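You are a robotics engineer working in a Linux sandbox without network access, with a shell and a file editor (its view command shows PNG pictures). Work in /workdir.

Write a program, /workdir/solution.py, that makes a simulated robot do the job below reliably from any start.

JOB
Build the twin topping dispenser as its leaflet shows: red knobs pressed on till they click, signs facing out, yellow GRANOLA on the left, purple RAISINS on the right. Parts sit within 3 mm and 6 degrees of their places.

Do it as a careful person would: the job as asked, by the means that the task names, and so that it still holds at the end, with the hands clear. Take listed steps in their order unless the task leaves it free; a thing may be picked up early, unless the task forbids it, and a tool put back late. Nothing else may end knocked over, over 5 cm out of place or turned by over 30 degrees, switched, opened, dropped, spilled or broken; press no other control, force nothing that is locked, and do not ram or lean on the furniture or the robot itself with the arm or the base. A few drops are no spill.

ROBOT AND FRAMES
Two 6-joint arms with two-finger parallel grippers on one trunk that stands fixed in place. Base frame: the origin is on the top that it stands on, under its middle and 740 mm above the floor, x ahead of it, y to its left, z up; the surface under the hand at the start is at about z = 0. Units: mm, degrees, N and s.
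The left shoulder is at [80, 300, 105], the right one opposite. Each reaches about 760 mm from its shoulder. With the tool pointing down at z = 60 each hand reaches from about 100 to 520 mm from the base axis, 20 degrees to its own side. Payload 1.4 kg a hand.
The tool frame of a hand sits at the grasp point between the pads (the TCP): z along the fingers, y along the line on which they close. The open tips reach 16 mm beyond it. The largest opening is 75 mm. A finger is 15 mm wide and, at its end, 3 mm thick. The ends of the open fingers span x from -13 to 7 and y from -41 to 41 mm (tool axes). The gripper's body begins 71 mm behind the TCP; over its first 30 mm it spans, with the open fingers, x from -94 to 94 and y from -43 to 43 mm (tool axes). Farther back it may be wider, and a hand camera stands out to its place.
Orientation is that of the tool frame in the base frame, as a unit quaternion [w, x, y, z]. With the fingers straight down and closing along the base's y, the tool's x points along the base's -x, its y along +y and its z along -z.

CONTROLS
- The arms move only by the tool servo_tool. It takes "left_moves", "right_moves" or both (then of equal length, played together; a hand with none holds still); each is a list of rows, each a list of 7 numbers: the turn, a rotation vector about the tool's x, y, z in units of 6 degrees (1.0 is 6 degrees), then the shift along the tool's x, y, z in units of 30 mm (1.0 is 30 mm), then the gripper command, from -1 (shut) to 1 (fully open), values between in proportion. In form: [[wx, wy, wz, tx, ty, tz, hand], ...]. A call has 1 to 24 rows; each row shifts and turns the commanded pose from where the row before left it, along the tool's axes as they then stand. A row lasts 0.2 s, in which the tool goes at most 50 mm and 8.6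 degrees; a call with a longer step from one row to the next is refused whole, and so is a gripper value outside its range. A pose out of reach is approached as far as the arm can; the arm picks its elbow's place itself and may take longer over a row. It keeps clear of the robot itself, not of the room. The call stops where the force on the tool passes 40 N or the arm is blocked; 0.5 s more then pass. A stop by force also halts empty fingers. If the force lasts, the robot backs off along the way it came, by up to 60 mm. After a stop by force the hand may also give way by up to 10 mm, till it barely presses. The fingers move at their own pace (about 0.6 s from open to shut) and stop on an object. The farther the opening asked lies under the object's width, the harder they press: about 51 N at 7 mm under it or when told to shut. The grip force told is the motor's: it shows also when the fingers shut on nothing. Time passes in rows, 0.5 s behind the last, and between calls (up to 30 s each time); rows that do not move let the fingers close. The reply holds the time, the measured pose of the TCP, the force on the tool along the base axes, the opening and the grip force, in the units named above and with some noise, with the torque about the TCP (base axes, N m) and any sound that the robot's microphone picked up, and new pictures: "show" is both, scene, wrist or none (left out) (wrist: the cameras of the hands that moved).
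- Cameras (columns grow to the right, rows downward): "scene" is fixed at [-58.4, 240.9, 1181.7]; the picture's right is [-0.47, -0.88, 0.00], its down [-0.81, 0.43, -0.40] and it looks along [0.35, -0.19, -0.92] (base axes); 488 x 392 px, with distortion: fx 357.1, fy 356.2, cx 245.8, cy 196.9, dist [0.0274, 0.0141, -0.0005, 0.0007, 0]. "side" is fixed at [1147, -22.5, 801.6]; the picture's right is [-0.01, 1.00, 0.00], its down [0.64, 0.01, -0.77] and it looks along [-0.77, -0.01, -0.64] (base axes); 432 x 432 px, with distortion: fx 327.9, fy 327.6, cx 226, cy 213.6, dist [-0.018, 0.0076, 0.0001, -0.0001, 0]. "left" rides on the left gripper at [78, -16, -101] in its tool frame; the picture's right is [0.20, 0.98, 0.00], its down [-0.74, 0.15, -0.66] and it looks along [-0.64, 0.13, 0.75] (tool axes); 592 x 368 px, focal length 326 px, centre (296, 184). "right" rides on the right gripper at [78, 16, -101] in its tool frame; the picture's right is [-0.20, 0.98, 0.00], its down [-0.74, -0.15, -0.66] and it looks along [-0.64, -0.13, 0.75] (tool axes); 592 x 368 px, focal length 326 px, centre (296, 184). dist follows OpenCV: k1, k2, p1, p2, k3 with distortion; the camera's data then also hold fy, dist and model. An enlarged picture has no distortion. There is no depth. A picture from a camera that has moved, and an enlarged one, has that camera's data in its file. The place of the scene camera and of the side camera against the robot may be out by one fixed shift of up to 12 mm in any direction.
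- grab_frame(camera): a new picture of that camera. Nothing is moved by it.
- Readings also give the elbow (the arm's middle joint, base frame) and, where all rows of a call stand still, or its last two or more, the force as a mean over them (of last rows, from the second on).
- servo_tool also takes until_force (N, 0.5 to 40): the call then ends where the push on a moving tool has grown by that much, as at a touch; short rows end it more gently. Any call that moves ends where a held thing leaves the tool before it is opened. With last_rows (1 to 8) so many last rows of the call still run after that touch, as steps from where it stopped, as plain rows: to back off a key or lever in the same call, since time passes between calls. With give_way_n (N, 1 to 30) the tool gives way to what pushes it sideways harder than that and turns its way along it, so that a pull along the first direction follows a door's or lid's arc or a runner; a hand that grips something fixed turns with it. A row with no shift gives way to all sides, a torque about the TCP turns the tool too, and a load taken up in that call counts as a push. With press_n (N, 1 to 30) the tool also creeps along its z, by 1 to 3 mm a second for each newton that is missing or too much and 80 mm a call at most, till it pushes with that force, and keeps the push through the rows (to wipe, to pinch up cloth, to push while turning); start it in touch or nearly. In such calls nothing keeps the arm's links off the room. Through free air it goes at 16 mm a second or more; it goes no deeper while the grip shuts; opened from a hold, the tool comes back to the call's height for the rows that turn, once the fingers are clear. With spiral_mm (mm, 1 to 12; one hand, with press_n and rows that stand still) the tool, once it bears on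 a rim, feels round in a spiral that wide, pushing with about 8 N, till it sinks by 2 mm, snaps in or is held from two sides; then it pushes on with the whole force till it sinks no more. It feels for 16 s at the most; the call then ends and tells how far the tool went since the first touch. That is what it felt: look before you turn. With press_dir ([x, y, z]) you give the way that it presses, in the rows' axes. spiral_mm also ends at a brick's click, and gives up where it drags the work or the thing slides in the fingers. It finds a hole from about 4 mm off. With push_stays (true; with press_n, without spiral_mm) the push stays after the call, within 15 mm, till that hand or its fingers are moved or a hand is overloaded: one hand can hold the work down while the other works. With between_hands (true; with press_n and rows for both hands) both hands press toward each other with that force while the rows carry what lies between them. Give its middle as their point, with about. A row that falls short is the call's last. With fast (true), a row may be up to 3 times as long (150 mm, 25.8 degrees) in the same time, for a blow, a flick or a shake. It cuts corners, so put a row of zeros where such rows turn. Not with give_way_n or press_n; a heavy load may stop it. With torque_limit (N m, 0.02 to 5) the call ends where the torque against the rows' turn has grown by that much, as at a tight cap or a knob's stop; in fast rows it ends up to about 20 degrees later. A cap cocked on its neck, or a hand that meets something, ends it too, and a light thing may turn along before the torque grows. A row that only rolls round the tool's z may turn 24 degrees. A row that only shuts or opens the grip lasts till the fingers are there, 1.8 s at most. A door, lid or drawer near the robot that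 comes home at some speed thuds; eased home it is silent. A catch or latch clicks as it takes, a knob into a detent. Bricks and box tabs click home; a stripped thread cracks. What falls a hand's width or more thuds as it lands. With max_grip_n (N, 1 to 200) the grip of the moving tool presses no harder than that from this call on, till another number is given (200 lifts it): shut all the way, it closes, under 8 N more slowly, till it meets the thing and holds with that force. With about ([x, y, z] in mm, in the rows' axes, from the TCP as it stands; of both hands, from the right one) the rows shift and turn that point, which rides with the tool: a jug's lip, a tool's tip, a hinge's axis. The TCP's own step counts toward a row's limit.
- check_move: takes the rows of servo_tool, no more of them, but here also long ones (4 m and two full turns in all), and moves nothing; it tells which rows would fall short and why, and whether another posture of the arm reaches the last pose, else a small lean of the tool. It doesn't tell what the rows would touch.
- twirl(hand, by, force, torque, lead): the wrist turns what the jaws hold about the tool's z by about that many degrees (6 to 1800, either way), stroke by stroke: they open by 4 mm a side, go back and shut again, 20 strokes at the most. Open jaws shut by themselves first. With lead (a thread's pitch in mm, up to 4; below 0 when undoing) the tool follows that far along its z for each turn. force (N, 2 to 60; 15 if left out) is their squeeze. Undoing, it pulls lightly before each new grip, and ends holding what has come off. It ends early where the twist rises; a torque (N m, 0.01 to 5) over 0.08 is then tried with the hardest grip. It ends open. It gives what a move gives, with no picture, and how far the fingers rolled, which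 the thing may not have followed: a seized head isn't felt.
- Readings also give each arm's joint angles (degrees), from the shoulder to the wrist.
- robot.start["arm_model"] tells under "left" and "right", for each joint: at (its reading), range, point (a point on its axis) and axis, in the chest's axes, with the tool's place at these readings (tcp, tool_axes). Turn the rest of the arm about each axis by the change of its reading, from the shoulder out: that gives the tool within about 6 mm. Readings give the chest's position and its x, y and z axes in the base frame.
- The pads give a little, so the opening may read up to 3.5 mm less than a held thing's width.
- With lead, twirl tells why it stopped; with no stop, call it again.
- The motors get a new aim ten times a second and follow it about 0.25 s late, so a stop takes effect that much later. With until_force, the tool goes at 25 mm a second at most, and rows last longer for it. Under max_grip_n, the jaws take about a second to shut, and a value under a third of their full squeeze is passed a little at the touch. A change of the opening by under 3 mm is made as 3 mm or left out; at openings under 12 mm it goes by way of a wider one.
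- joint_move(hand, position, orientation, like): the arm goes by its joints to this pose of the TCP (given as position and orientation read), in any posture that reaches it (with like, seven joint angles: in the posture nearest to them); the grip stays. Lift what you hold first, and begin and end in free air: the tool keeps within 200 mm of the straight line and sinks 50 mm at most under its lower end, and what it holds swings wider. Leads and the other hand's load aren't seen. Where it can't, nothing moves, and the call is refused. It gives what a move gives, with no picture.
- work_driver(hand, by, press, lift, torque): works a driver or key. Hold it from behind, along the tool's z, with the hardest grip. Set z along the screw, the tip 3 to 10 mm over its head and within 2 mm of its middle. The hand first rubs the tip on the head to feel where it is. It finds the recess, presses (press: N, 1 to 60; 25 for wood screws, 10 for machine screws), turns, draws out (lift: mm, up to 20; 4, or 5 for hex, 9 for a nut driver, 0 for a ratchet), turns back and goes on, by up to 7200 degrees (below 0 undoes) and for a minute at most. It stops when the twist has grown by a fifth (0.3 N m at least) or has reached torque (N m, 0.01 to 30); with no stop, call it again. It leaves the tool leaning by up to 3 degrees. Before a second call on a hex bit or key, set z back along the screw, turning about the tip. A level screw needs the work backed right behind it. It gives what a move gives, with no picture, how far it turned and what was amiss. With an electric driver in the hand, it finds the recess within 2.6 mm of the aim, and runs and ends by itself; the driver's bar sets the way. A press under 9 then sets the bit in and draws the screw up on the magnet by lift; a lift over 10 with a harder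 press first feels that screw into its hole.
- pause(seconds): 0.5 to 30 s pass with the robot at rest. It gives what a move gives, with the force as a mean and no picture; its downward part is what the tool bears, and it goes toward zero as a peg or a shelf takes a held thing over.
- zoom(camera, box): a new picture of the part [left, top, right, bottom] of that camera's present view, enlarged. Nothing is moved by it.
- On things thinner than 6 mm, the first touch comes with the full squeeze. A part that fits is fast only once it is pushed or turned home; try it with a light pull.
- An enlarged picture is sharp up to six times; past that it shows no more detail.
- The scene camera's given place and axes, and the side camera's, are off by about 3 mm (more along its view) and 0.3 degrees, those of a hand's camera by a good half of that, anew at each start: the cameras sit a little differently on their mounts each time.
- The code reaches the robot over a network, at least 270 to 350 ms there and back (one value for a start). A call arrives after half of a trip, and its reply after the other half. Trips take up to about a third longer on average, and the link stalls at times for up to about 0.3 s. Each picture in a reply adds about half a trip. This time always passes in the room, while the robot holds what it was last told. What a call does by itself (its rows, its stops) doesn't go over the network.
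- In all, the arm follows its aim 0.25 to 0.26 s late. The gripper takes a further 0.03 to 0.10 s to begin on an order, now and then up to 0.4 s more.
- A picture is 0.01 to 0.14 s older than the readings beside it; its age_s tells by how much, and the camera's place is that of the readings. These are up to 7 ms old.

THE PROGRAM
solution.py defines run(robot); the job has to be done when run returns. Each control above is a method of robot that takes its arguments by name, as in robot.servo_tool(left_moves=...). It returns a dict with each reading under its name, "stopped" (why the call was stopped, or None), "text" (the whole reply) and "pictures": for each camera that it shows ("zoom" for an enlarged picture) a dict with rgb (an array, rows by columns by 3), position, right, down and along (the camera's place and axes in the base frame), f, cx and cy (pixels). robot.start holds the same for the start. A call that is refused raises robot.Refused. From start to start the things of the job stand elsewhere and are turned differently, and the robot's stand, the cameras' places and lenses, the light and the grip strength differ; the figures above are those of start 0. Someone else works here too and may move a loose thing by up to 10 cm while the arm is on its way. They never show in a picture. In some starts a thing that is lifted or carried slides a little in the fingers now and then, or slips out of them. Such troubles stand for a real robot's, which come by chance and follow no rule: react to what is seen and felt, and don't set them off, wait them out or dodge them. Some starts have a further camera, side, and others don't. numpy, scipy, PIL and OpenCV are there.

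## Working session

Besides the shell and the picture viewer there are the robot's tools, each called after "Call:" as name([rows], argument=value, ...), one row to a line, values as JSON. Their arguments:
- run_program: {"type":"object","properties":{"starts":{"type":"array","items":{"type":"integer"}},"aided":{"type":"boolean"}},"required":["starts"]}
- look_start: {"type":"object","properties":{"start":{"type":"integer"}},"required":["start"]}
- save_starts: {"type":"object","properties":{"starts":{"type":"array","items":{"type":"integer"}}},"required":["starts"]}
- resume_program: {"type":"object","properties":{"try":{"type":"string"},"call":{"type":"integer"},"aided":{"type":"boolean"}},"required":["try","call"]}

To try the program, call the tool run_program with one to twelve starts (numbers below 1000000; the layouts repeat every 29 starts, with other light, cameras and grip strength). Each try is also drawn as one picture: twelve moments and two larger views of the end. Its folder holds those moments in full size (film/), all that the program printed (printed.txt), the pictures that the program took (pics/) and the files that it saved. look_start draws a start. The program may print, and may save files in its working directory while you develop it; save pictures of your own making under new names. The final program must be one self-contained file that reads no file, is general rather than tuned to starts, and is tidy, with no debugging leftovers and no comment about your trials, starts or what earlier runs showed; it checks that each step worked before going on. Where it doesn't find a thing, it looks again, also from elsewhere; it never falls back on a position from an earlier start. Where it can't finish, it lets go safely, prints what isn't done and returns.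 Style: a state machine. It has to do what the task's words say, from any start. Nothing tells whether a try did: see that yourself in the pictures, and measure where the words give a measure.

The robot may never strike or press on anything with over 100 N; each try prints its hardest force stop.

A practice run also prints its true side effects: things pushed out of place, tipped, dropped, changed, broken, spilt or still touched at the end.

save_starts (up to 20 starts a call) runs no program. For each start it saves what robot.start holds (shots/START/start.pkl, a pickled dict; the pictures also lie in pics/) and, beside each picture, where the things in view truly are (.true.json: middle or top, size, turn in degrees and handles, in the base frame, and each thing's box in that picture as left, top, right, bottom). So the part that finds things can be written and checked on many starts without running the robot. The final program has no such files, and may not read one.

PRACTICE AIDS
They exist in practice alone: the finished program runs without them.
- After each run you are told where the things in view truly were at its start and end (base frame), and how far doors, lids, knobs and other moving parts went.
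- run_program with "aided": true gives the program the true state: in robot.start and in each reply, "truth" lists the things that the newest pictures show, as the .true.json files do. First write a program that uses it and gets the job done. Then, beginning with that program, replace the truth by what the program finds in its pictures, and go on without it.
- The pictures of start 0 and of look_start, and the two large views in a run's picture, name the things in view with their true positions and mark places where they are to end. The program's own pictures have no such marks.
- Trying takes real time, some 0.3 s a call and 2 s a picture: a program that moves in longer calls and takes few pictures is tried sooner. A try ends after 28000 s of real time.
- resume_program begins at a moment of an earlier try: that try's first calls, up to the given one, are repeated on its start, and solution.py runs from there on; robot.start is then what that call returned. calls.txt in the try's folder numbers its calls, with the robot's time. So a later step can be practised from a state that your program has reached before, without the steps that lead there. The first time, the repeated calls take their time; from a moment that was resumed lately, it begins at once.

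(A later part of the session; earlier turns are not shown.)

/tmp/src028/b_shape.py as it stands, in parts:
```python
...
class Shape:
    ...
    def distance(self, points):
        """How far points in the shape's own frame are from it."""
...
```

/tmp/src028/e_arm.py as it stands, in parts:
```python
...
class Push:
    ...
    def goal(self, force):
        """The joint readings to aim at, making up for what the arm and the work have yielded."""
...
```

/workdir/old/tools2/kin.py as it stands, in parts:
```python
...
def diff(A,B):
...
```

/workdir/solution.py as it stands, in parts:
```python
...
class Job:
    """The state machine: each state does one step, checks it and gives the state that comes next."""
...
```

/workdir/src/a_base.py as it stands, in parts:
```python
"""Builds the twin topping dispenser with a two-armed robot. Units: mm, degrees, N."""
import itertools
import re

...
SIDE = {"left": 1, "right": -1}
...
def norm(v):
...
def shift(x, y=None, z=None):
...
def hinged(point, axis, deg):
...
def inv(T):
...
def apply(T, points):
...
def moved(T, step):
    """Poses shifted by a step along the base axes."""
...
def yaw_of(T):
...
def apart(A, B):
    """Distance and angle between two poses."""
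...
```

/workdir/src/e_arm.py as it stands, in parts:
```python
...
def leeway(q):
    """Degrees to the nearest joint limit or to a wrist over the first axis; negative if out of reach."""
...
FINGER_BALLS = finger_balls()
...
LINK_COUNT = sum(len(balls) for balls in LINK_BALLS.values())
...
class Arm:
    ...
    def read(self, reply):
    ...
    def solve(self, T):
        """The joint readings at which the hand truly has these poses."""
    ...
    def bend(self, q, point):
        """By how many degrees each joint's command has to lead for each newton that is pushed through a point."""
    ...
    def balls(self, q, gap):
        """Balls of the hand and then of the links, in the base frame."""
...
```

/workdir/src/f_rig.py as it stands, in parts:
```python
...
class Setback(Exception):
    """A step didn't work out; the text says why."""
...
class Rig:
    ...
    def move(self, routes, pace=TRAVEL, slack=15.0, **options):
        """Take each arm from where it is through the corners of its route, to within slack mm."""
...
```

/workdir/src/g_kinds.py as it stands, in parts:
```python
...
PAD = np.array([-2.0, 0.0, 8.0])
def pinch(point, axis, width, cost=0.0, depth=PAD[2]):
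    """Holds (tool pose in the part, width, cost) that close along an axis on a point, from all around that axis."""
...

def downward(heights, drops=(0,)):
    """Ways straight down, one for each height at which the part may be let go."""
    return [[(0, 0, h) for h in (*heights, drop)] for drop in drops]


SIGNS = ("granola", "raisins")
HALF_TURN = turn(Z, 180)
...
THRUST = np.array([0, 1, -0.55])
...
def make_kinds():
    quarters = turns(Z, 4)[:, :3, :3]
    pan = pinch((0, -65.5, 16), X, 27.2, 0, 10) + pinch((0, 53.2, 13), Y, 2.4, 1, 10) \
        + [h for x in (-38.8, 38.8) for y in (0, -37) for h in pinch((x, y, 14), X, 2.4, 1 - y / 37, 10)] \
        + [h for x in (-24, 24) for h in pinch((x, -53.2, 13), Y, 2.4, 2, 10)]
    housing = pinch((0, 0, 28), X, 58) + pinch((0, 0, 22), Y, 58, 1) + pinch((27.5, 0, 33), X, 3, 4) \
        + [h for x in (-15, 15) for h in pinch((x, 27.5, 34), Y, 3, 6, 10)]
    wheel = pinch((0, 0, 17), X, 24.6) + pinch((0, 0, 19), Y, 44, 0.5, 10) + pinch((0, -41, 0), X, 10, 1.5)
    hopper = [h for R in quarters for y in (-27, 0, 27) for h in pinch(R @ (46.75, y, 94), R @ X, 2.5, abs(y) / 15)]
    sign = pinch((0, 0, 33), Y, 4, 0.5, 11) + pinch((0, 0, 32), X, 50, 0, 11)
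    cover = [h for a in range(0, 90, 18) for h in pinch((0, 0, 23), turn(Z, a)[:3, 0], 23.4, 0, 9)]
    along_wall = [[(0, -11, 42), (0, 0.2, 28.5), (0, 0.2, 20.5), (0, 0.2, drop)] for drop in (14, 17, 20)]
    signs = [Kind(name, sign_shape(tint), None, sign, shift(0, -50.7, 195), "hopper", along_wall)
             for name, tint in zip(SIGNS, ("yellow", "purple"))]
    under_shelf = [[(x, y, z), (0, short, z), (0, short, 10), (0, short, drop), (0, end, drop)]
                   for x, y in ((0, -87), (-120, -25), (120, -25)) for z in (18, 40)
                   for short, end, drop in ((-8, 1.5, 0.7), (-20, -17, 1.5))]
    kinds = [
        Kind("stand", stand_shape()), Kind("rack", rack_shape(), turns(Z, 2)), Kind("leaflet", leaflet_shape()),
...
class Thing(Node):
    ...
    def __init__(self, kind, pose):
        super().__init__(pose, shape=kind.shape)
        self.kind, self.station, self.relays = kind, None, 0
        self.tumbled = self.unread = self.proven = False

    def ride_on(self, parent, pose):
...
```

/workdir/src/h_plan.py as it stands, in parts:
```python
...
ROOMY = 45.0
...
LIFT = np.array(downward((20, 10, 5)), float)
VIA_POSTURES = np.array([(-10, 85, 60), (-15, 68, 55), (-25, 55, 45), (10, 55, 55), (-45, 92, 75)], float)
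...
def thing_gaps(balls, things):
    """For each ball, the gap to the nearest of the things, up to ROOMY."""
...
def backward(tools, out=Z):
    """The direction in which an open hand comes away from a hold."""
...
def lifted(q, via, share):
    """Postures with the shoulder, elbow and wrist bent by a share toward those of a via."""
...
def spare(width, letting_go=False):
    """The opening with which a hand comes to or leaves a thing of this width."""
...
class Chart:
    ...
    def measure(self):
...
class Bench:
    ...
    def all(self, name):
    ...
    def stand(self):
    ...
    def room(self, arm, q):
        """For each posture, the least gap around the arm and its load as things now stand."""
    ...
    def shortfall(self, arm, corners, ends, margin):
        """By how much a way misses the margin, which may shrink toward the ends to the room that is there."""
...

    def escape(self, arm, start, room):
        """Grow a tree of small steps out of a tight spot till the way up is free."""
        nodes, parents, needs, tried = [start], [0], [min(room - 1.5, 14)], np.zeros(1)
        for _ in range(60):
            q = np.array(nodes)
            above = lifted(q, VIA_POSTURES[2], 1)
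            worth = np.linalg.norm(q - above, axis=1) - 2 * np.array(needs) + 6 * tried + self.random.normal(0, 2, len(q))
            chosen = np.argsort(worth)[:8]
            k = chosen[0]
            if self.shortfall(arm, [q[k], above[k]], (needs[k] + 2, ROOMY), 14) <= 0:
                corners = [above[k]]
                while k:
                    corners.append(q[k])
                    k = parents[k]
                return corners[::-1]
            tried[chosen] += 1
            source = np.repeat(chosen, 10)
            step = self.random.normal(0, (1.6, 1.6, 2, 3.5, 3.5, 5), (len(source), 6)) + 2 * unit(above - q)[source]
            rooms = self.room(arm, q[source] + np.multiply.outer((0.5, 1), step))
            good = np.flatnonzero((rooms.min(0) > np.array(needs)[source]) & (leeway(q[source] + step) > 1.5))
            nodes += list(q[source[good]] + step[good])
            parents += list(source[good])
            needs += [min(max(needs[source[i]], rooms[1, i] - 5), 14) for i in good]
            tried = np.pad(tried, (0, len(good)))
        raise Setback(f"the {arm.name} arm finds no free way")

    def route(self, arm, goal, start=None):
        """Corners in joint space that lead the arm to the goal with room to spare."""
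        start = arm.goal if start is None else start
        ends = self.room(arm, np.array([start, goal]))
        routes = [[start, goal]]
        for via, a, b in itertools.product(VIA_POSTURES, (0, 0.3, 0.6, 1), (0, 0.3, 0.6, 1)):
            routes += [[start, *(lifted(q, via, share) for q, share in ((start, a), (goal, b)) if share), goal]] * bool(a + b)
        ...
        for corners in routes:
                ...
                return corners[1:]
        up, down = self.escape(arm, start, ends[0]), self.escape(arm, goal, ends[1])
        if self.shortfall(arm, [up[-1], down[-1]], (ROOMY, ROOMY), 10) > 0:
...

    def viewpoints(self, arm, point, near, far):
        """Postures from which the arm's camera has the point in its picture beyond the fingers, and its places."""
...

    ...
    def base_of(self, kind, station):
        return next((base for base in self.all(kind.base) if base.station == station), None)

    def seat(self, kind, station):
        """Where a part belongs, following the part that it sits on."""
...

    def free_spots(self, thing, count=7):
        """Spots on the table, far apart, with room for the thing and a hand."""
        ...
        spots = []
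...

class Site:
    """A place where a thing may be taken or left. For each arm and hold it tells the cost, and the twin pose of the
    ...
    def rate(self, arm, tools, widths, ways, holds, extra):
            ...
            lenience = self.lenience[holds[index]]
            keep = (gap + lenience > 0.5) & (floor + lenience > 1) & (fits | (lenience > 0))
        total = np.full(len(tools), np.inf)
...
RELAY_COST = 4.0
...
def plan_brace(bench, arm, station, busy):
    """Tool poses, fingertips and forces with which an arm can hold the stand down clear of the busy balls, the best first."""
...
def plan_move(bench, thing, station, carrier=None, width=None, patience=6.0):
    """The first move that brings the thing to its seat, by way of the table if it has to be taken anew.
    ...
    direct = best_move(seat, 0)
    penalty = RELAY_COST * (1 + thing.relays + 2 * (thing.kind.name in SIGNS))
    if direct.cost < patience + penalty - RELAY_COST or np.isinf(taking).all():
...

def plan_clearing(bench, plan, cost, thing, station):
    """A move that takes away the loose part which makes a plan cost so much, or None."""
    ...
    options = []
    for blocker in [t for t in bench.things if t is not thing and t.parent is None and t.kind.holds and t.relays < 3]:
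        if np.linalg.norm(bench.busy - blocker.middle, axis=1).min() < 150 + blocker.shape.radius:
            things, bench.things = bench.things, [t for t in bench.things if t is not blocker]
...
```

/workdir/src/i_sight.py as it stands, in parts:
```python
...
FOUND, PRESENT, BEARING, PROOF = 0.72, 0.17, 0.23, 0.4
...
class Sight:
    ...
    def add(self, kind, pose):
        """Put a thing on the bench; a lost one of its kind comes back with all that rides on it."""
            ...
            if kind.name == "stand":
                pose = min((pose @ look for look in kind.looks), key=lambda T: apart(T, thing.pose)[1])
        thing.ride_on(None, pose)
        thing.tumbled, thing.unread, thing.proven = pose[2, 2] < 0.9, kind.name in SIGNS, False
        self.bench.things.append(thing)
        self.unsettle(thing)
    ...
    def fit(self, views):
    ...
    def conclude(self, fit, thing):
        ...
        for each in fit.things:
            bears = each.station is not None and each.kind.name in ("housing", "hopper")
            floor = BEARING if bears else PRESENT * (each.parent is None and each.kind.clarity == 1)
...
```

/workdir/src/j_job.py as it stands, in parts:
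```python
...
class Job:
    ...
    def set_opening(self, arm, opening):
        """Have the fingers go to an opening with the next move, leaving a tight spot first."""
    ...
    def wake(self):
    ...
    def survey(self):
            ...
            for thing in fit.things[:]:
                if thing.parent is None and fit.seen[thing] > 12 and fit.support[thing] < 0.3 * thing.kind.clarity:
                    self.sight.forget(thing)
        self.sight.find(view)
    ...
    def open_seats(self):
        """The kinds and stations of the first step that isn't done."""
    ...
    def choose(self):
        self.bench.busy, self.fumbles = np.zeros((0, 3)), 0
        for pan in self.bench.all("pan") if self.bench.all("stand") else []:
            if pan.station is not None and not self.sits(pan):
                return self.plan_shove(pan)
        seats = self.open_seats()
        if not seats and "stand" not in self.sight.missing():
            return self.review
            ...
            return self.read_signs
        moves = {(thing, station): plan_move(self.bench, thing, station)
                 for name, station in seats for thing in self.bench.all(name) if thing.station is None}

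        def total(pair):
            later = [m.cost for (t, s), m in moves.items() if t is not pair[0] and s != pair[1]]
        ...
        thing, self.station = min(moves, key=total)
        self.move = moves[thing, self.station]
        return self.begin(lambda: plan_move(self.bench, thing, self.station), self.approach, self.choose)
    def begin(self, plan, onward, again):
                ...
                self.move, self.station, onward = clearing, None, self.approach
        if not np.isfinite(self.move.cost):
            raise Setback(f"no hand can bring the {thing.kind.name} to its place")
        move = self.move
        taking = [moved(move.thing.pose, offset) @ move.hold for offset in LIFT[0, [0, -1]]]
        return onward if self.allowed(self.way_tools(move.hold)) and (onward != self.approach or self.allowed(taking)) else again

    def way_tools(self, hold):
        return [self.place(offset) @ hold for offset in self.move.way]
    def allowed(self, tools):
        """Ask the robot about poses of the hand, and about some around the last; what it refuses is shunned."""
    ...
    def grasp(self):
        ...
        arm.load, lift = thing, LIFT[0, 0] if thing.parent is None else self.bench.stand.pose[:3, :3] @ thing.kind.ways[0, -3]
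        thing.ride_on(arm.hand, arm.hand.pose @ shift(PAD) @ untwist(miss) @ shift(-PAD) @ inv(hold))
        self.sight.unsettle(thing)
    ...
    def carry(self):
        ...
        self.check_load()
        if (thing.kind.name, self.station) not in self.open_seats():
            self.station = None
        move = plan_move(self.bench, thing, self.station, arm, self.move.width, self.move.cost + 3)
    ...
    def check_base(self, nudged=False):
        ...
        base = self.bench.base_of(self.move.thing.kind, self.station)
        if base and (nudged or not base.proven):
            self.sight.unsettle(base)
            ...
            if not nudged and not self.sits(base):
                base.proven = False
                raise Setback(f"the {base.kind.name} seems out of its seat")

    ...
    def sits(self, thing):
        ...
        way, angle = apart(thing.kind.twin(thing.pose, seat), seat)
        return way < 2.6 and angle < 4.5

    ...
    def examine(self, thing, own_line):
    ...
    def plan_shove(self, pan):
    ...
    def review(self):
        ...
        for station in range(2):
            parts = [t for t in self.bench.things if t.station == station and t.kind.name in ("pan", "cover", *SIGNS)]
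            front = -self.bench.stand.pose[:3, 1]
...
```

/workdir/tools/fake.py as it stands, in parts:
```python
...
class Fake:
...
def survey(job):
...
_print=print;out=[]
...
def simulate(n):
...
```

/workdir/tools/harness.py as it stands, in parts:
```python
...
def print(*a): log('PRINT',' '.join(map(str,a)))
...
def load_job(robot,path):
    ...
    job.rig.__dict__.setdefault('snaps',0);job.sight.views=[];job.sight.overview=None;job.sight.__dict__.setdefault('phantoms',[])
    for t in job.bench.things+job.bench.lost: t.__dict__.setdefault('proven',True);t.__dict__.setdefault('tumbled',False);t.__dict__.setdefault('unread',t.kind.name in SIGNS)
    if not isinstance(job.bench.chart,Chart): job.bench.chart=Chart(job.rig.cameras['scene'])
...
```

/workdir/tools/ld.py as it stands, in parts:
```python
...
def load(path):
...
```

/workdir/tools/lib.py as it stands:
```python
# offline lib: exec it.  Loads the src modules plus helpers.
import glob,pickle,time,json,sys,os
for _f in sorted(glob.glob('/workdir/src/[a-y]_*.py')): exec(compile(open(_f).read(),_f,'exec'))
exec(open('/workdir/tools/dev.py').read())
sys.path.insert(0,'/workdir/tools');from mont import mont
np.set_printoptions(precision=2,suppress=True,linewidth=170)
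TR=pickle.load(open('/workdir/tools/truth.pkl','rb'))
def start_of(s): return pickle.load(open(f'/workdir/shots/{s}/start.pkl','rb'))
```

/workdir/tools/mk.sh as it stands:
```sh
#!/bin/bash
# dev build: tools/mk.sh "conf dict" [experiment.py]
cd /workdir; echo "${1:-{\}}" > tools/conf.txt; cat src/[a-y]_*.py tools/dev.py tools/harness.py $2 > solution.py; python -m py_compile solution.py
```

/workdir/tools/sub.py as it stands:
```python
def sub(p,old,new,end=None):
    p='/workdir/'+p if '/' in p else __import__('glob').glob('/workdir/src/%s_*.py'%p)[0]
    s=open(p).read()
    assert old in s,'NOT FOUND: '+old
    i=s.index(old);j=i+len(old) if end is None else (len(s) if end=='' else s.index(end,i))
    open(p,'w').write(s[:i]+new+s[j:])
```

```bash
cd /workdir && cat > /tmp/e.py <<'E'
exec(open('/workdir/tools/sub.py').read())
sub('g','''def downward(''','''def shallow(point, axis, width, face, cost):
    """Holds that close along an axis on a flat thing and reach almost through to its far face, at point."""
    holds = []
    for tool, _, _ in pinch(point, axis, width):
        tips = carry(tool, FINGER_BALLS * (1, 0, 1, 1))
        first = tips[np.argmin(tips[:, :3] @ face - tips[:, 3])]
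        holds += [(moved(tool, point + first[3] * face - first[:3]), width, cost)] * int(tool[:3, 2] @ face < -0.75)
    return holds


def downward(''')
sub('g','''pinch((0, 0, 32), X, 50, 0, 11)
''','''pinch((0, 0, 32), X, 50, 0, 11) \\
        + [h for side in (1, -1) for h in shallow(np.array([0, -1.4 * side, 29]), X, 50, side * Y, 3)]
''')
sub('h',"(floor + lenience > 1)","(floor + lenience > -0.5)")
sub('i','''                pose = min((pose @ look for look in kind.looks), key=lambda T: apart(T, thing.pose)[1])
''','''                pose = min((pose @ look for look in kind.looks), key=lambda T: apart(T, thing.pose)[1])
            if kind.name in SIGNS and pose[2, 2] < 0.9:
                pose = min(pose, pose @ hinged(kind.shape.middle, Y, 180), key=lambda T: apart(T, thing.pose)[0])
''')
E
python /tmp/e.py; cat > /tmp/b.py <<'E'
import sys;sys.argv=['x'];__name__='x'
exec(open('/workdir/tools/fake.py').read())
_b=Job.brace
def brace(s):
    arm,other=s.move.arm,s.other(s.move.arm)
    lead=arm.bend(arm.goal,s.move.thing.middle)@s.bench.stand.pose[:3,:3]@THRUST
    busy=arm.balls(arm.goal+np.outer((0,18,36),lead),arm.gap).reshape(-1,4);o=other.opening;other.opening=0.
    P=list(plan_brace(s.bench,other,s.station,busy));P0=list(plan_brace(s.bench,other,s.station,busy[:1]*0+(0,0,2000,1)));other.opening=o
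    _print('brace',arm.name,s.station,'stand',s.bench.stand.pose[:2,3].round(),round(yaw_of(s.bench.stand.pose)),'q',arm.goal.round(),'other',other.goal.round(),len(P),len(P0),[(apply(inv(s.bench.stand.pose),p[1]).round().tolist(),round(p[2]),other.solve(p[0]).round().tolist(),float(s.bench.room(other,other.solve(moved(p[0],28*Z))[None])[0].round())) for p in P[:2]])
    r=_b(s);_print(' ->',bool(s.hold));return r
brace.__name__='brace';Job.brace=brace
STEPS=STEPS[:5]
for n in LAY: simulate(n)
E
(sed 's/LAY/[3,4]/' /tmp/b.py > /tmp/b1.py; python /tmp/b1.py > /tmp/f1.txt 2>&1 & sed 's/LAY/[1,19]/' /tmp/b.py > /tmp/b2.py; python /tmp/b2.py > /tmp/f2.txt 2>&1; wait; cat /tmp/f1.txt /tmp/f2.txt | sed 's/\.0//g;s/  */ /g' | cut -c1-260)
```

```text
brace left 0 stand [233. 67.] -177 q [-18. -36. 145. 23. -41. 66.] other [100. -36. 104. 52. -22. 49.] 110 120 [([-116, -22, 85], 25, [35, 26, 111, -18, 62, 4], 1), ([-116, -22, 85], 25, [46, 35, 68, 52, 16, 29], -1)]
 -> True
brace right 1 stand [233. 67.] -177 q [ 88. 24. 78. 54. -26. -15.] other [135. 12. 35. 10. 0. 0.] 45 62 [([-0, -68, 9], 25, [-10, -13, 154, 15, -49, -1], 5), ([-0, -68, 9], 25, [-15, -21, 156, 15, -46, 23], 8)]
 -> False
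3 t514 cpu49 panL1 RpanL13 panR7 chuR2 houL0 wheL1 knoL1 RknoR5 UknoR1
brace left 0 stand [ 342. -323.] -94 q [-81. 36. 95. -15. 33. 98.] other [-135. 12. 35. 10. 0. 0.] 79 117 [([0, -22, 85], 25, [-6, 9, 101, 73, 4, -6], 9), ([0, -22, 85], 25, [-13, 3, 107, 65, 16, -12], 5)]
 -> False
brace right 1 stand [ 342. -323.] -94 q [-10. -20. 120. 60. -12. -11.] other [-17. 16. 66. 47. -58. 95.] 23 23 [([-116, -22, 85], 25, [-49, 38, 82, 7, -45, -3], 16), ([-116, -22, 85], 25, [-60, 39, 66, 35, -0, -30], -2)]
 -> True
4 t560 cpu58 panR1 RpanR12 panR6 PpanR0 chuR2 RchuR6 chuR2 houR0 houR2 wheR1 RwheR5 wheR1 UknoL2 RknoR5 knoR1
brace right 0 stand [ 290. -342.] 178 q [ 36. 11. 116. 59. -60. -29.] other [-13. 22. 62. 51. -58. 96.] 0 0 []
 -> False
brace left 1 stand [ 290. -342.] 178 q [-77. 31. 83. 6. 5. 33.] other [-135. 12. 35. 10. 0. 0.] 0 82 []
 -> False
1 t395 cpu22 panL5 RpanR7 panR1 chuR2 houR0 wheR2 UknoR1 UknoL1
brace left 0 stand [ 325. -310.] -90 q [-84. 36. 94. -13. 40. 94.] other [-135. 12. 35. 10. 0. 0.] 62 68 [([0, -68, 9], 25, [-40, -26, 158, 43, 28, 102], 13), ([116, -22, 85], 25, [-44, -3, 116, 53, 26, -0], 4)]
 -> False
brace right 1 stand [ 325. -310.] -90 q [ -9. -24. 123. 61. -11. -13.] other [-14. 20. 73. 32. -72. 104.] 26 26 [([-116, -22, 85], 25, [-53, 37, 75, 27, -36, 3], 15), ([-116, -22, 85], 25, [-49, 32, 103, -25, -50, -14], 15)]
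 -> True
19 t499 cpu49 panR5 PpanR2 panR5 PpanR0 chuR2 houR1 wheR1 UknoL4 RknoR5 knoR1
```

```bash
cd /workdir && cat > /tmp/e.py <<'E'
exec(open('/workdir/tools/sub.py').read())
sub('h','''    def escape(self, arm, start, room):
        """Grow a tree of small steps out of a tight spot till the way up is free."""''','''    def escape(self, arm, start, room, swing):
        """Grow a tree of small steps out of a tight spot till the way up, and outward by swing degrees, is free."""''')
sub('h','''            above = lifted(q, VIA_POSTURES[2], 1)
''','''            above = lifted(q, VIA_POSTURES[2], 1)
            above[:, 0] = np.clip(above[:, 0] + swing * SIDE[arm.name], -140, 140)
''')
sub('h','''for i in good]
            tried = np.pad(tried, (0, len(good)))
        raise Setback(f"the {arm.name} arm finds no free way")
''','''for i in good]
            tried = np.pad(tried, (0, len(good)))
        return None
''')
sub('h','''        up, down = self.escape(arm, start, ends[0]), self''','''        for swing in (0, 35, 70):
            down = self.escape(arm, goal, ends[1], swing)
            up = down and self.escape(arm, start, ends[0], swing)
            if up and self.shortfall(arm, [up[-1], down[-1]], (ROOMY, ROOMY), 10) <= 0:
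                return up + down[::-1] + [goal]
        raise Setback(f"the {arm.name} arm finds no free way")

''','    def viewpoints')
E
python /tmp/e.py; cat > /tmp/h.py <<'E'
import sys;sys.argv=['x'];__name__='x'
exec(open('/workdir/tools/fake.py').read())
r=Fake(1);job=Job(r);b=job.bench
for k,T,st in pickle.load(open('/tmp/fake1.pkl','rb')):
    job.sight.add(b.kinds[k],T);b.things[-1].station=st
c=b.chart;c.cells[:]=1;c.measure()
for t in b.things: _print(t.kind.name[:3],t.station,t.pose[:2,3].round(),round(yaw_of(t.pose)),end='; ')
h=[t for t in b.all('hopper') if t.station is None][0];st=1-[t for t in b.all('hopper') if t.station is not None][0].station
A=Site(b,h,h.kind.holds,h.pose);B=Site(b,h,h.kind.holds,station=st)
_print('\nsource',np.isfinite(A.cost).sum(1),A.cost.min(1),'seat',st,np.isfinite(B.cost).sum(1),B.cost.min(1))
E
(sed 's/LAY/[3,4]/' /tmp/b.py > /tmp/b1.py; python /tmp/b1.py > /tmp/f1.txt 2>&1 & python /tmp/h.py 2>&1 | sed 's/\.0//g;s/  */ /g'; sed 's/LAY/[19]/' /tmp/b.py > /tmp/b2.py; python /tmp/b2.py > /tmp/f2.txt 2>&1; wait; cat /tmp/f1.txt /tmp/f2.txt | grep -v ^brace | cut -c1-260)
```

```text
Traceback (most recent call last):
 File "/tmp/h.py", line 4, in <module>
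 for k,T,st in pickle.load(open('/tmp/fake1.pkl','rb')):
 ~~~~^^^^^^^^^^^^^^^^^^^^^^^
FileNotFoundError: [Errno 2] No such file or directory: '/tmp/fake1.pkl'
 -> True
 -> False
3 t500 cpu52 panL1 RpanL13 panR7 chuR2 houL0 wheL1 knoL1 RknoR5 UknoR1
 -> False
 -> True
4 t549 cpu74 panR1 RpanR12 panR6 PpanR0 chuR2 RchuR6 chuR2 houR0 houR2 wheR1 RwheR5 wheR1 UknoL2 RknoR5 knoR1
 -> False
 -> True
19 t503 cpu53 panR5 PpanR2 panR5 PpanR0 chuR2 houR1 wheR1 UknoL4 RknoR5 knoR1
```

```bash
cd /workdir
grep -n "swing" src/h_plan.py | head -8; cat > /tmp/b3.py <<'E'
import sys;sys.argv=['x'];__name__='x'
exec(open('/workdir/tools/fake.py').read())
_b=Job.brace
def brace(s):
    arm,other=s.move.arm,s.other(s.move.arm);b=s.bench
    lead=arm.bend(arm.goal,s.move.thing.middle)@b.stand.pose[:3,:3]@THRUST
    busy=arm.balls(arm.goal+np.outer((0,18,36),lead),arm.gap).reshape(-1,4)
    s.set_opening(other,0)
    if abs(other.goal[0])>130:
      for tool,tip,f in itertools.islice(plan_brace(b,other,s.station,busy),4):
        g=other.solve(moved(tool,28*Z));e=b.room(other,np.array([other.goal,g]))
        _print(g.round(),e.round(),'gap',other.gap,other.opening,end=' ')
        for sw in (0,35,70):
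            d=b.escape(other,g,e[1],sw);u=b.escape(other,other.goal,e[0],sw)
            _print(sw,bool(d),bool(u),round(b.shortfall(other,[u[-1],d[-1]],(45,45),10)) if d and u else '',end=' | ')
        _print()
    r=_b(s);_print(' ->',bool(s.hold));return r
brace.__name__='brace';Job.brace=brace
STEPS=STEPS[:5]
for n in LAY: simulate(n)
E
cat > /tmp/h.py <<'E'
import sys;sys.argv=['x'];__name__='x'
exec(open('/workdir/tools/fake.py').read())
_beg=Job.begin
def begin(s,*a):
    if not np.isfinite(s.move.cost):
        b=s.bench;h=s.move.thing
        _print('; '.join('%s %s %s %d'%(t.kind.name[:3],t.station,t.pose[:2,3].round(),yaw_of(t.pose)) for t in b.things if t.station is None))
        A=Site(b,h,h.kind.holds,h.pose);B=Site(b,h,h.kind.holds,station=s.station)
        _print('source',np.isfinite(A.cost).sum(1),A.cost.min(1),'seat',s.station,np.isfinite(B.cost).sum(1),B.cost.min(1),'spots',np.round(b.free_spots(h)).tolist());raise SystemExit
    return _beg(s,*a)
Job.begin=begin
simulate(1)
E
(sed 's/LAY/[3,19]/' /tmp/b3.py > /tmp/b1.py; python /tmp/b1.py > /tmp/f1.txt 2>&1 & python /tmp/h.py 2>&1 | sed 's/\.0//g;s/  */ /g'; wait; cat /tmp/f1.txt | sed 's/  */ /g'| cut -c1-200)
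```

```text
142:    def escape(self, arm, start, room, swing):
143:        """Grow a tree of small steps out of a tight spot till the way up, and outward by swing degrees, is free."""
148:            above[:, 0] = np.clip(above[:, 0] + swing * SIDE[arm.name], -140, 140)
180:        for swing in (0, 35, 70):
181:            down = self.escape(arm, goal, ends[1], swing)
182:            up = down and self.escape(arm, start, ends[0], swing)
sta None [ 290. -342.] 178; gra None [ 470. -332.] -90; rac None [ 496. -332.] -90; cov None [ 484. -110.] 82; hop None [ 599. -647.] 77; rai None [ 522. -332.] -90; cov None [ 485. -515.] -90; lea None [ 558. -312.] -90
source [0 0] [inf inf] seat 0 [0 7] [ inf 0.37] spots [[300, 0], [200, 0], [300, -100], [200, -100], [300, -540], [300, -640], [200, -540]]
 -> True
[-10. -18. 150. 24. -49. -1.] [45. 14.] gap 49.8 0.0 0 True False | 35 True False | 70 False False | 
[-15. -25. 151. 24. -46. 23.] [45. 11.] gap 49.8 0.0 0 True False | 35 True False | 70 False False | 
[ -6. -16. 153. 23. -50. -25.] [45. 17.] gap 49.8 0.0 0 True False | 35 False False | 70 False False | 
[ -5. 7. 135. 48. -65. 41.] [45. 13.] gap 49.8 0.0 0 True False | 35 True False | 70 False False | 
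 -> False
3 t499 cpu78 panL1 RpanL13 panR7 chuR2 houL0 wheL1 knoL1 RknoR5 UknoR1
[-40. -30. 153. 52. 28. 102.] [40. 17.] gap 33.6 0.0 0 True False | 35 False False | 70 False False | 
[-44. -4. 110. 60. 26. -0.] [40. 15.] gap 33.6 0.0 0 True False | 35 False False | 70 False False | 
[-33. -3. 106. 63. 9. -2.] [40. 12.] gap 33.6 0.0 0 True False | 35 False False | 70 False False | 
[-29. 6. 97. 72. -1. 11.] [40. 14.] gap 33.6 0.0 0 True False | 35 False False | 70 False False | 
 -> False
 -> True
19 t501 cpu77 panR5 PpanR2 panR5 PpanR0 chuR2 houR1 wheR1 UknoL4 RknoR5 knoR1
```

```bash
cd /workdir && cat > /tmp/e.py <<'E'
exec(open('/workdir/tools/sub.py').read())
sub('h','''    def route(self, arm, goal, start=None):''','''    def arch(self, arm, start, goal, margin):
        """The corners of the shortest way over the via postures that keeps the margin, or None."""
        ends = self.room(arm, np.array([start, goal]))
        routes = [[start, goal]]
        for via, a, b in itertools.product(VIA_POSTURES, (0, 0.3, 0.6, 1), (0, 0.3, 0.6, 1)):
            routes += [[start, *(lifted(q, via, share) for q, share in ((start, a), (goal, b)) if share), goal]] * bool(a + b)
        routes.sort(key=lambda corners: np.linalg.norm(np.diff(corners, axis=0), axis=1).sum())
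        return next((corners[1:] for corners in routes if self.shortfall(arm, corners, ends, margin) <= 0), None)

    def route(self, arm, goal):
        """Corners in joint space that lead the arm to the goal with room to spare."""
        corners = self.arch(arm, arm.goal, goal, 26)
        for swing in (0, 40):
            if not corners:
                up, down = ([q, *self.escape(arm, q, swing)] for q in (arm.goal, goal))
                middle = self.arch(arm, up[-1], down[-1], 11)
                corners = middle and up[1:] + middle + down[-2::-1]
        if not corners:
            raise Setback(f"the {arm.name} arm finds no free way")
        return corners

''','    def viewpoints')
sub('h',"def escape(self, arm, start, room, swing):","def escape(self, arm, start, swing):")
sub('h',"[min(room - 1.5, 14)], np.zeros(1)","[min(self.room(arm, start[None])[0] - 1.5, 14)], np.zeros(1)")
sub('h','''            tried = np.pad(tried, (0, len(good)))
        return None
''','''            tried = np.pad(tried, (0, len(good)))
        return []
''')
sub('h',"for _ in range(60):\n            q = np.array(nodes)","for _ in range(40):\n            q = np.array(nodes)")
E
python /tmp/e.py; grep -n "bench.route(\|self.route(" src/*.py | grep -c start; cat > /tmp/h.py <<'E'
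import sys;sys.argv=['x'];__name__='x'
exec(open('/workdir/tools/fake.py').read())
r=Fake(1);job=Job(r);b=job.bench;job.n=1;r.job=job;job.sight.views=[None];job.wake();job.survey()
h=min(b.all('hopper'),key=lambda t:t.pose[1,3]);arm=b.rig.arms['right']
H=np.array([x[0] for x in h.kind.holds]);T=h.pose@H;q=arm.solve(T);lw=leeway(q);ok=(lw>2)&(T[:,2,2]<.3)
_print(h.pose[:3,3],ok.sum())
q2=arm.solve(moved(T,20*Z));q3=arm.solve(moved(T,28*backward(T)))
for i in np.flatnonzero(ok)[::max(ok.sum()//14,1)]:
    B=arm.balls(q[i],20.);own=(h.shape.distance(apply(inv(h.pose),B[:-LINK_COUNT,:3]))-B[:-LINK_COUNT,3]).min()
    _print(q[i].round(),lw[i].round(),leeway(q2[i]).round(),leeway(q3[i]).round(),'own',own.round(1),'oth',thing_gaps(B,[t for t in b.things if t is not h]).min().round(),'floor',(B[:,2]-B[:,3]).min().round(),'pitch',np.degrees(np.arcsin(-T[i,2,2])).round())
E
(sed 's/LAY/[3,19]/' /tmp/b.py > /tmp/b1.py; python /tmp/b1.py > /tmp/f1.txt 2>&1 & python /tmp/h.py 2>&1 | sed 's/\.0//g;s/  */ /g'; wait; grep -v ^brace /tmp/f1.txt | sed 's/  */ /g'| cut -c1-200)
```

```text
0
[ 599.1 -647.1 0. ] 39
[-34. 51. 96. -67. 20. 3.] 22 25 21 own -12 oth -4 floor -29 pitch -9
[-33. 43. 89. -33. 20. -3.] 56 59 57 own -9.8 oth -3 floor 7 pitch 9
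[-32. 46. 68. 5. 17. -9.] 46 43 48 own 8.7 oth 35 floor 50 pitch 27
[-35. 48. 104. -71. 22. 4.] 18 21 17 own -6.6 oth -11 floor -29 pitch -9
[-34. 39. 98. -37. 21. -3.] 52 56 54 own -4.2 oth -3 floor 7 pitch 9
[-33. 39. 79. 0. 18. -9.] 57 54 58 own 2.4 oth 29 floor 50 pitch 27
[-31. 56. 37. 44. 13. -13.] 15 3 13 own 8.7 oth 28 floor 55 pitch 45
[-36. 38. 110. -58. 23. 0.] 31 34 32 own -5.6 oth -22 floor -12 pitch -0
[-35. 33. 98. -22. 21. -7.] 63 63 62 own -5.6 oth 18 floor 28 pitch 18
[-33. 38. 74. 16. 16. -12.] 52 49 52 own -5.2 oth 38 floor 55 pitch 36
[ -17. 77. 31. 49. -80. -114.] 4 4 -99 own -8.7 oth -35 floor 8 pitch 9
[-47. 51. 97. -69. 33. 6.] 20 23 19 own -6 oth 14 floor -29 pitch -9
[-46. 42. 92. -33. 32. -6.] 52 52 51 own -5.5 oth 11 floor 7 pitch 9
[-44. 44. 71. 6. 27. -15.] 49 46 51 own -5.9 oth 37 floor 50 pitch 27
[-45. 55. 90. -65. 31. 6.] 24 27 23 own -6.6 oth 25 floor -29 pitch -9
[-44. 47. 83. -29. 31. -5.] 53 53 52 own -4.2 oth 38 floor 7 pitch 9
[-42. 50. 60. 10. 26. -14.] 38 34 40 own 2.4 oth 40 floor 50 pitch 27
[-43. 59. 81. -60. 30. 5.] 29 32 28 own -12 oth 32 floor -29 pitch -9
[-43. 52. 74. -25. 29. -5.] 52 50 54 own -9.8 oth 38 floor 7 pitch 9
[-41. 58. 45. 17. 25. -14.] 23 18 27 own 8.7 oth 32 floor 50 pitch 27
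 -> True
 -> True
3 t541 cpu55 panL1 RpanL13 panR7 chuR2 houL0 wheL1 knoL1 RknoR5 knoR1
 -> True
 -> True
19 t525 cpu47 panR5 PpanR2 panR5 PpanR0 chuR2 houR1 wheR1 knoL4 RknoR5 knoR1
```

```bash
cd /workdir && cat > /tmp/e.py <<'E'
exec(open('/workdir/tools/sub.py').read())
sub('j','''        def total(pair):''','''        def total(pair, foresee=False):
            """The cost of this move and of the one that is then left, for which the first part may be in the way."""
            later = [(t, s) for t, s in moves if t is not pair[0] and s != pair[1]]
            with self.bench.supposing(*pair):
                costs = [(plan_move(self.bench, *other) if foresee else moves[other]).cost for other in later]
            return min(moves[pair].cost, 999) + 0.99 * min(costs + [99]) - 0.5 * pair[0].relays * (len(moves) > 1)

        totals = {}
        for pair in sorted(moves, key=total):
            if total(pair) < min(totals.values(), default=np.inf) - 2:
                totals[pair] = total(pair, foresee=True)
        thing, self.station = min(totals, key=totals.get)
''','        self.move = moves[thing, self.station]')
sub('h','''    def free_spots(''','''    @contextlib.contextmanager
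    def supposing(self, thing, station):
        """For a while, take a part to be in its seat."""
        local, thing.pose = thing.local, self.seat(thing.kind, station)
        try:
            yield
        finally:
            thing.local = local

    def free_spots(''')
sub('a',"import itertools\n","import contextlib\nimport itertools\n")
E
python /tmp/e.py; (python tools/fake.py "[1,2,5,6,7,8,10,11,12,13,14,15,16,17]" > /tmp/f1.txt 2>&1 & python tools/fake.py "[18,20,21,22,23,24,25,26,27,28,4,9,19,3,0]" > /tmp/f2.txt 2>&1 &) ; sleep 560; cat /tmp/f1.txt /tmp/f2.txt | cut -c1-230
```

```text
1 t524 cpu31 panL5 RpanR7 panR1 chuR2 houR0 wheR2 UknoR1 UknoL1 RhopR6 hopR0 hopR3 <choose: no hand can bring the granola to its place> <not done: granola, raisins and the steps that follow>
2 t879 cpu78 RpanL5 panR1 RpanR12 panR6 PpanR0 chuR2 houR0 wheR2 wheR1 knoR1 RknoR5 knoR1 hopR2 RhopR5 hopR0 RraiR15 raiR3 RgraR15 graR3 covR0
5 t765 cpu36 RpanL5 panR0 panR2 chuR2 houR0 houL0 wheL1 wheR1 knoR1 knoR2 hopL1 RhopR5 hopR1 graL2 raiL2 covL0 covR0
6 t841 cpu51 panR5 RknoL0 PpanR0 RpanL8 panL2 chuL2 chuR2 houR0 houR2 wheL1 wheR2 UknoL2 knoR1 hopR0 RhopL5 hopR1 graL2 RraiR14 raiR2 covR0
7 t701 cpu21 panL1 panR1 chuR2 chuL2 houR0 houL0 wheR1 knoR1 hopR1 hopL1 graL2 raiL2 covR0 covL0
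8 t788 cpu44 panL0 panL1 chuR2 houR0 wheR1 wheL1 knoR1 knoL1 RhopR6 hopR1 RhopL8 hopR1 raiL2 graL4 covL0
10 t874 cpu69 panL4 RpanR7 panL2 chuR2 houR1 wheR1 wheL1 knoL2 RknoR5 knoR1 RhopL5 hopR0 RhopR7 hopR2 raiL2 graR2 covL0 covR0
11 t742 cpu27 panL2 panR6 PpanR0 chuR2 chuL2 houR0 houL0 wheR1 wheL1 knoR1 knoR5 hopL2 RhopR6 hopR1 raiL2 graR2 covL0 covR0
12 t802 cpu60 RpanR4 panR0 RpanL6 panR0 chuR2 chuL2 houR0 houL1 wheR1 knoR1 RknoL5 knoR1 hopR0 hopL3 raiL2 RgraL17 graL4 covR0 covL0
13 t757 cpu39 panR1 RpanL5 panL1 chuR2 chuL2 houL0 wheL1 wheR1 knoR1 hopL1 RhopR6 hopL1 graL4 raiL3 covL0 covR0
18 t780 cpu41 panL1 RpanR6 panR1 chuL2 chuR2 houL0 houL1 wheR1 wheL1 knoR1 hopL3 RhopR6 hopR1 graL2 RraiR15 raiR3 covR0 covL0
20 t754 cpu34 panL0 chuR2 chuL2 houL0 wheR1 wheL2 knoL1 knoR1 hopL2 RhopR5 hopL0 raiR2 RgraR14 graL2 covL0 covR0
21 t786 cpu37 panL1 panR3 chuL2 chuR2 houL0 houR0 wheR1 wheL1 knoL1 knoR1 hopR1 RhopL6 hopL1 raiR2 RgraL15 graL3 covL0 covR0
22 t891 cpu82 panL1 RpanR10 panR3 chuL2 houR0 houL0 wheL1 wheR1 RknoR5 knoL1 RknoR5 knoR1 hopL0 RhopR7 hopR1 RraiL16 raiL3 RgraL16 graL3 covL0 covR0
23 t708 cpu33 panL2 RpanR6 panR0 chuR2 chuL2 houR0 houL0 wheR1 wheL1 knoR1 knoL1 hopL1 RhopR7 hopR1 raiL2 graR2 covL0 covR0
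24 t809 cpu37 panL1 chuR2 chuL2 houR0 houL0 wheL1 knoL1 hopR0 RhopL6 hopL1 RgraR15 graL2 RraiR15 raiR3 covR0 covL0
25 t701 cpu23 panR1 panL2 chuR2 chuL4 houL0 wheL1 wheR1 knoL1 knoR1 hopR1 hopL1 raiR2 RgraL15 graR2 covR0 covL0
26 t726 cpu37 panL2 panR9 PpanR0 chuL2 houR0 houL0 wheL1 wheR1 knoR1 knoL1 hopL2 RhopR6 hopR1 raiL2 graL2 covL0 covR0
27 t800 cpu56 RpanL5 panR0 RpanR5 panL0 chuL2 chuR2 houR0 wheR1 knoR1 knoL1 hopL1 RhopR5 hopR1 graL2 RraiR15 raiR2 covL0 covR0
28 t767 cpu50 panL4 RpanR8 panR1 chuR2 houL0 houR0 wheL1 wheR1 knoR1 knoL1 RhopR6 hopR1 RhopL8 hopR1 raiL2 graL2 covL0 covR0
4 t871 cpu98 panR1 RpanR12 panR6 PpanR0 chuR2 RchuR6 chuR2 houR0 houR2 wheR1 RwheR5 wheR1 knoL2 RknoR5 knoR1 hopR2 RhopL5 hopR0 RgraR14 graR2 RraiR14 raiR2 covR0
```

```bash
cd /workdir && cat > /tmp/e.py <<'E'
exec(open('/workdir/tools/sub.py').read())
sub('h',"thing.relays + 2 * (thing.kind.name in SIGNS))","thing.relays + (thing.kind.name in SIGNS))")
sub('h','''def plan_clearing(''','''def plan_rescue(bench):
    """A move for a sign or cover that the hoppers, once in their seats, would shut off from both hands; or None."""
    def cost(thing):
        return Site(bench, thing, thing.kind.holds, thing.pose).cost.min()

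    hoppers, bench.busy = bench.all("hopper"), bench.stand.middle[None]
    for thing in [t for name in (*SIGNS, "cover") for t in bench.all(name) if t.parent is None and not t.relays]:
        with bench.supposing(hoppers[0], 0), bench.supposing(hoppers[-1], 1):
            later = cost(thing)
        if later > 2 * RELAY_COST:
            move = plan_move(bench, thing, None)
            if move.cost < later - RELAY_COST:
                return move
    bench.busy = np.zeros((0, 3))
    return None


def plan_clearing(''')
sub('j','''        moves = {(thing, station): plan_move''','''        rescue = seats == [("hopper", 0), ("hopper", 1)] and plan_rescue(self.bench)
        if rescue:
            self.move, self.station = rescue, None
            return self.approach if self.permitted(taking=True) else self.choose
        moves = {(thing, station): plan_move''')
sub('j','''        move = self.move
        taking = [moved(move.thing''','''        return onward if self.permitted(onward == self.approach) else again

    def permitted(self, taking):
        move = self.move
        source = [moved(move.thing.pose, offset) @ move.hold for offset in LIFT[0, [0, -1]]]
        return self.allowed(self.way_tools(move.hold)) and (not taking or self.allowed(source))

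''','    def way_tools')
E
python /tmp/e.py; sleep 200; tail -n +11 /tmp/f1.txt | cut -c1-230; tail -n +12 /tmp/f2.txt | cut -c1-230; python tools/fake.py "[1]" | cut -c1-300
```

```text
14 t879 cpu124 RpanR6 panL1 RpanL6 panL1 chuL2 houL0 wheL1 RwheR5 wheL1 RknoR5 knoL1 RknoL5 knoR1 hopL0 hopR2 RgraL15 graL3 RraiL15 raiL3 covL0
15 t742 cpu24 panL1 RpanR9 panR2 chuL2 chuR2 houL0 wheL1 knoL1 knoL3 hopR1 hopL2 raiR2 RgraR14 graL2 covL0 covR0
16 t807 cpu59 RpanR5 panR0 panL1 chuL2 RchuL6 chuL2 houL0 houR0 wheR1 knoR1 knoR2 hopL2 RhopR5 hopL0 raiR4 RgraR14 graR2 covL0 covR0
17 t941 cpu112 RpanR7 panR1 panL2 chuL2 chuR2 houR0 houL0 wheL1 wheR1 RknoR5 knoL1 RknoR5 knoR1 RhopR5 hopR0 RhopL7 hopL0 RgraR16 graR3 RraiL21 raiL3 covL0 covR0
9 t982 cpu142 RpanR7 panR2 RpanR7 panR1 chuR2 houR0 houR1 wheR3 RwheR6 wheR1 RknoR5 knoR1 RknoR5 knoR1 RhopL7 hopR0 RhopR11 RhopR9 hopR0 RraiR15 raiR3 RgraR15 graR3 covR0
19 t817 cpu87 panR5 PpanR2 panR5 PpanR0 chuR2 houR1 wheR1 knoL4 RknoR5 knoR1 hopR1 RhopR6 hopR0 RgraR15 graR3 RraiR15 raiR2 covR0
1 t644 cpu76 panL5 RpanR7 panR1 chuR2 houR0 wheR2 UknoR1 UknoL1 RgraR0 RraiR0 RhopR6 hopR0 hopR3 RgraR15 graR2 <choose: no hand can bring the raisins to its place> <not done: raisins and the steps that follow>
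```

```bash
cd /workdir && cat > /tmp/e.py <<'E'
exec(open('/workdir/tools/sub.py').read())
sub('j','''        for pan in self.bench.all("pan") if self.bench.all("stand") else []:''','''        for thing in self.bench.things if self.bench.all("stand") else []:
            if thing.station is not None and thing.kind.name in ("pan", *BASES) and not self.sits(thing):
                return self.plan_shove(thing) if thing.kind.name == "pan" else self.examine(thing, np.zeros(3))
''','        seats = self.open_seats()\n        if not seats and')
sub('i','each.kind.name in ("housing", "hopper")','each.kind.name in BASES')
sub('g','SIGNS = ("granola", "raisins")','SIGNS, BASES = ("granola", "raisins"), ("housing", "hopper")')
sub('g',"self.tumbled = self.unread = self.proven = False","self.tumbled = self.unread = self.proven = self.stuck = False")
sub('j','''        if not np.isfinite(self.move.cost):
            raise Setback(f"no hand''','''        if not np.isfinite(self.move.cost) and thing.parent is self.bench.stand:
            print(f"the {thing.kind.name} may not sit well, and no hand gets at it")
            thing.station, thing.stuck = self.station, True
            return again
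        if not np.isfinite(self.move.cost):
            raise Setback(f"no hand''')
sub('j',"return way < 2.6 and angle < 4.5","return way < 2.6 and angle < 4.5 or thing.stuck")
sub('j','''        if (thing.kind.name, self.station) not in self.open_seats():
''','''        base = self.bench.base_of(thing.kind, self.station) if thing.kind.base in BASES else None
        if (thing.kind.name, self.station) not in self.open_seats() or base and not self.sits(base):
''')
sub('j','''        if base and (nudged or not base.proven):''','''        if base and base.kind.name in BASES and (nudged or not base.proven):''')
sub('j','''                base.proven = False
                raise Setback''','''                raise Setback''')
sub('h',"if base.station == station), None)","if base.station == station is not None), None)")
sub('j','''        thing.ride_on(arm.hand, arm.hand.pose @ shift(PAD)''','''        thing.station, thing.stuck = None, False
        thing.ride_on(arm.hand, arm.hand.pose @ shift(PAD)''')
sub('h','''    for blocker in [t for t in bench.things if t is not thing and t.parent is None and t.kind.holds and t.relays < 3]:
''','''    loose = [t for t in bench.things if t.parent is None or t.kind.name == "cover" and thing.parent is not None]
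    for blocker in [t for t in loose if t is not thing and t.kind.holds and t.relays < 3]:
''')
sub('j','t.kind.name in ("pan", "cover", *SIGNS)]','t.kind.name in ("pan", "hopper", "cover", *SIGNS)]')
sub('j','''                if thing.parent is None and fit.seen[thing] > 12 and fit.support[thing] < 0.3 * thing.kind.clarity:
''','''                least = 0.3 if thing.kind.holds or thing.kind.name == "stand" else PRESENT
                if thing.parent is None and fit.seen[thing] > 12 and fit.support[thing] < least * thing.kind.clarity:
''')
sub('tools/harness.py',"t.__dict__.setdefault('tumbled',False);","t.__dict__.setdefault('tumbled',False);t.__dict__.setdefault('stuck',False);")
E
python /tmp/e.py; grep -n "^import" tools/lib.py tools/dev.py | head -3; (python tools/fake.py "[7]" | cut -c1-300) & python tools/fake.py "[25]" | cut -c1-300; wait; tools/mk.sh "dict(tmax=2300)"; df -h /workdir | tail -1; du -sh runs
```

```text
tools/lib.py:2:import glob,pickle,time,json,sys,os
tools/dev.py:3:import pickle,time
25 t703 cpu22 panR1 panL2 chuR2 chuL4 houL0 wheL1 wheR1 knoL1 knoR1 hopR1 hopL1 raiR2 RgraL11 graR2 covR0 covL0
7 t701 cpu22 panL1 panR1 chuR2 chuL2 houR0 houL0 wheR1 knoR1 hopR1 hopL1 graL2 raiL2 covR0 covL0
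/dev/vda        252G  6.8G   75G   9% /
5.2G	runs
```

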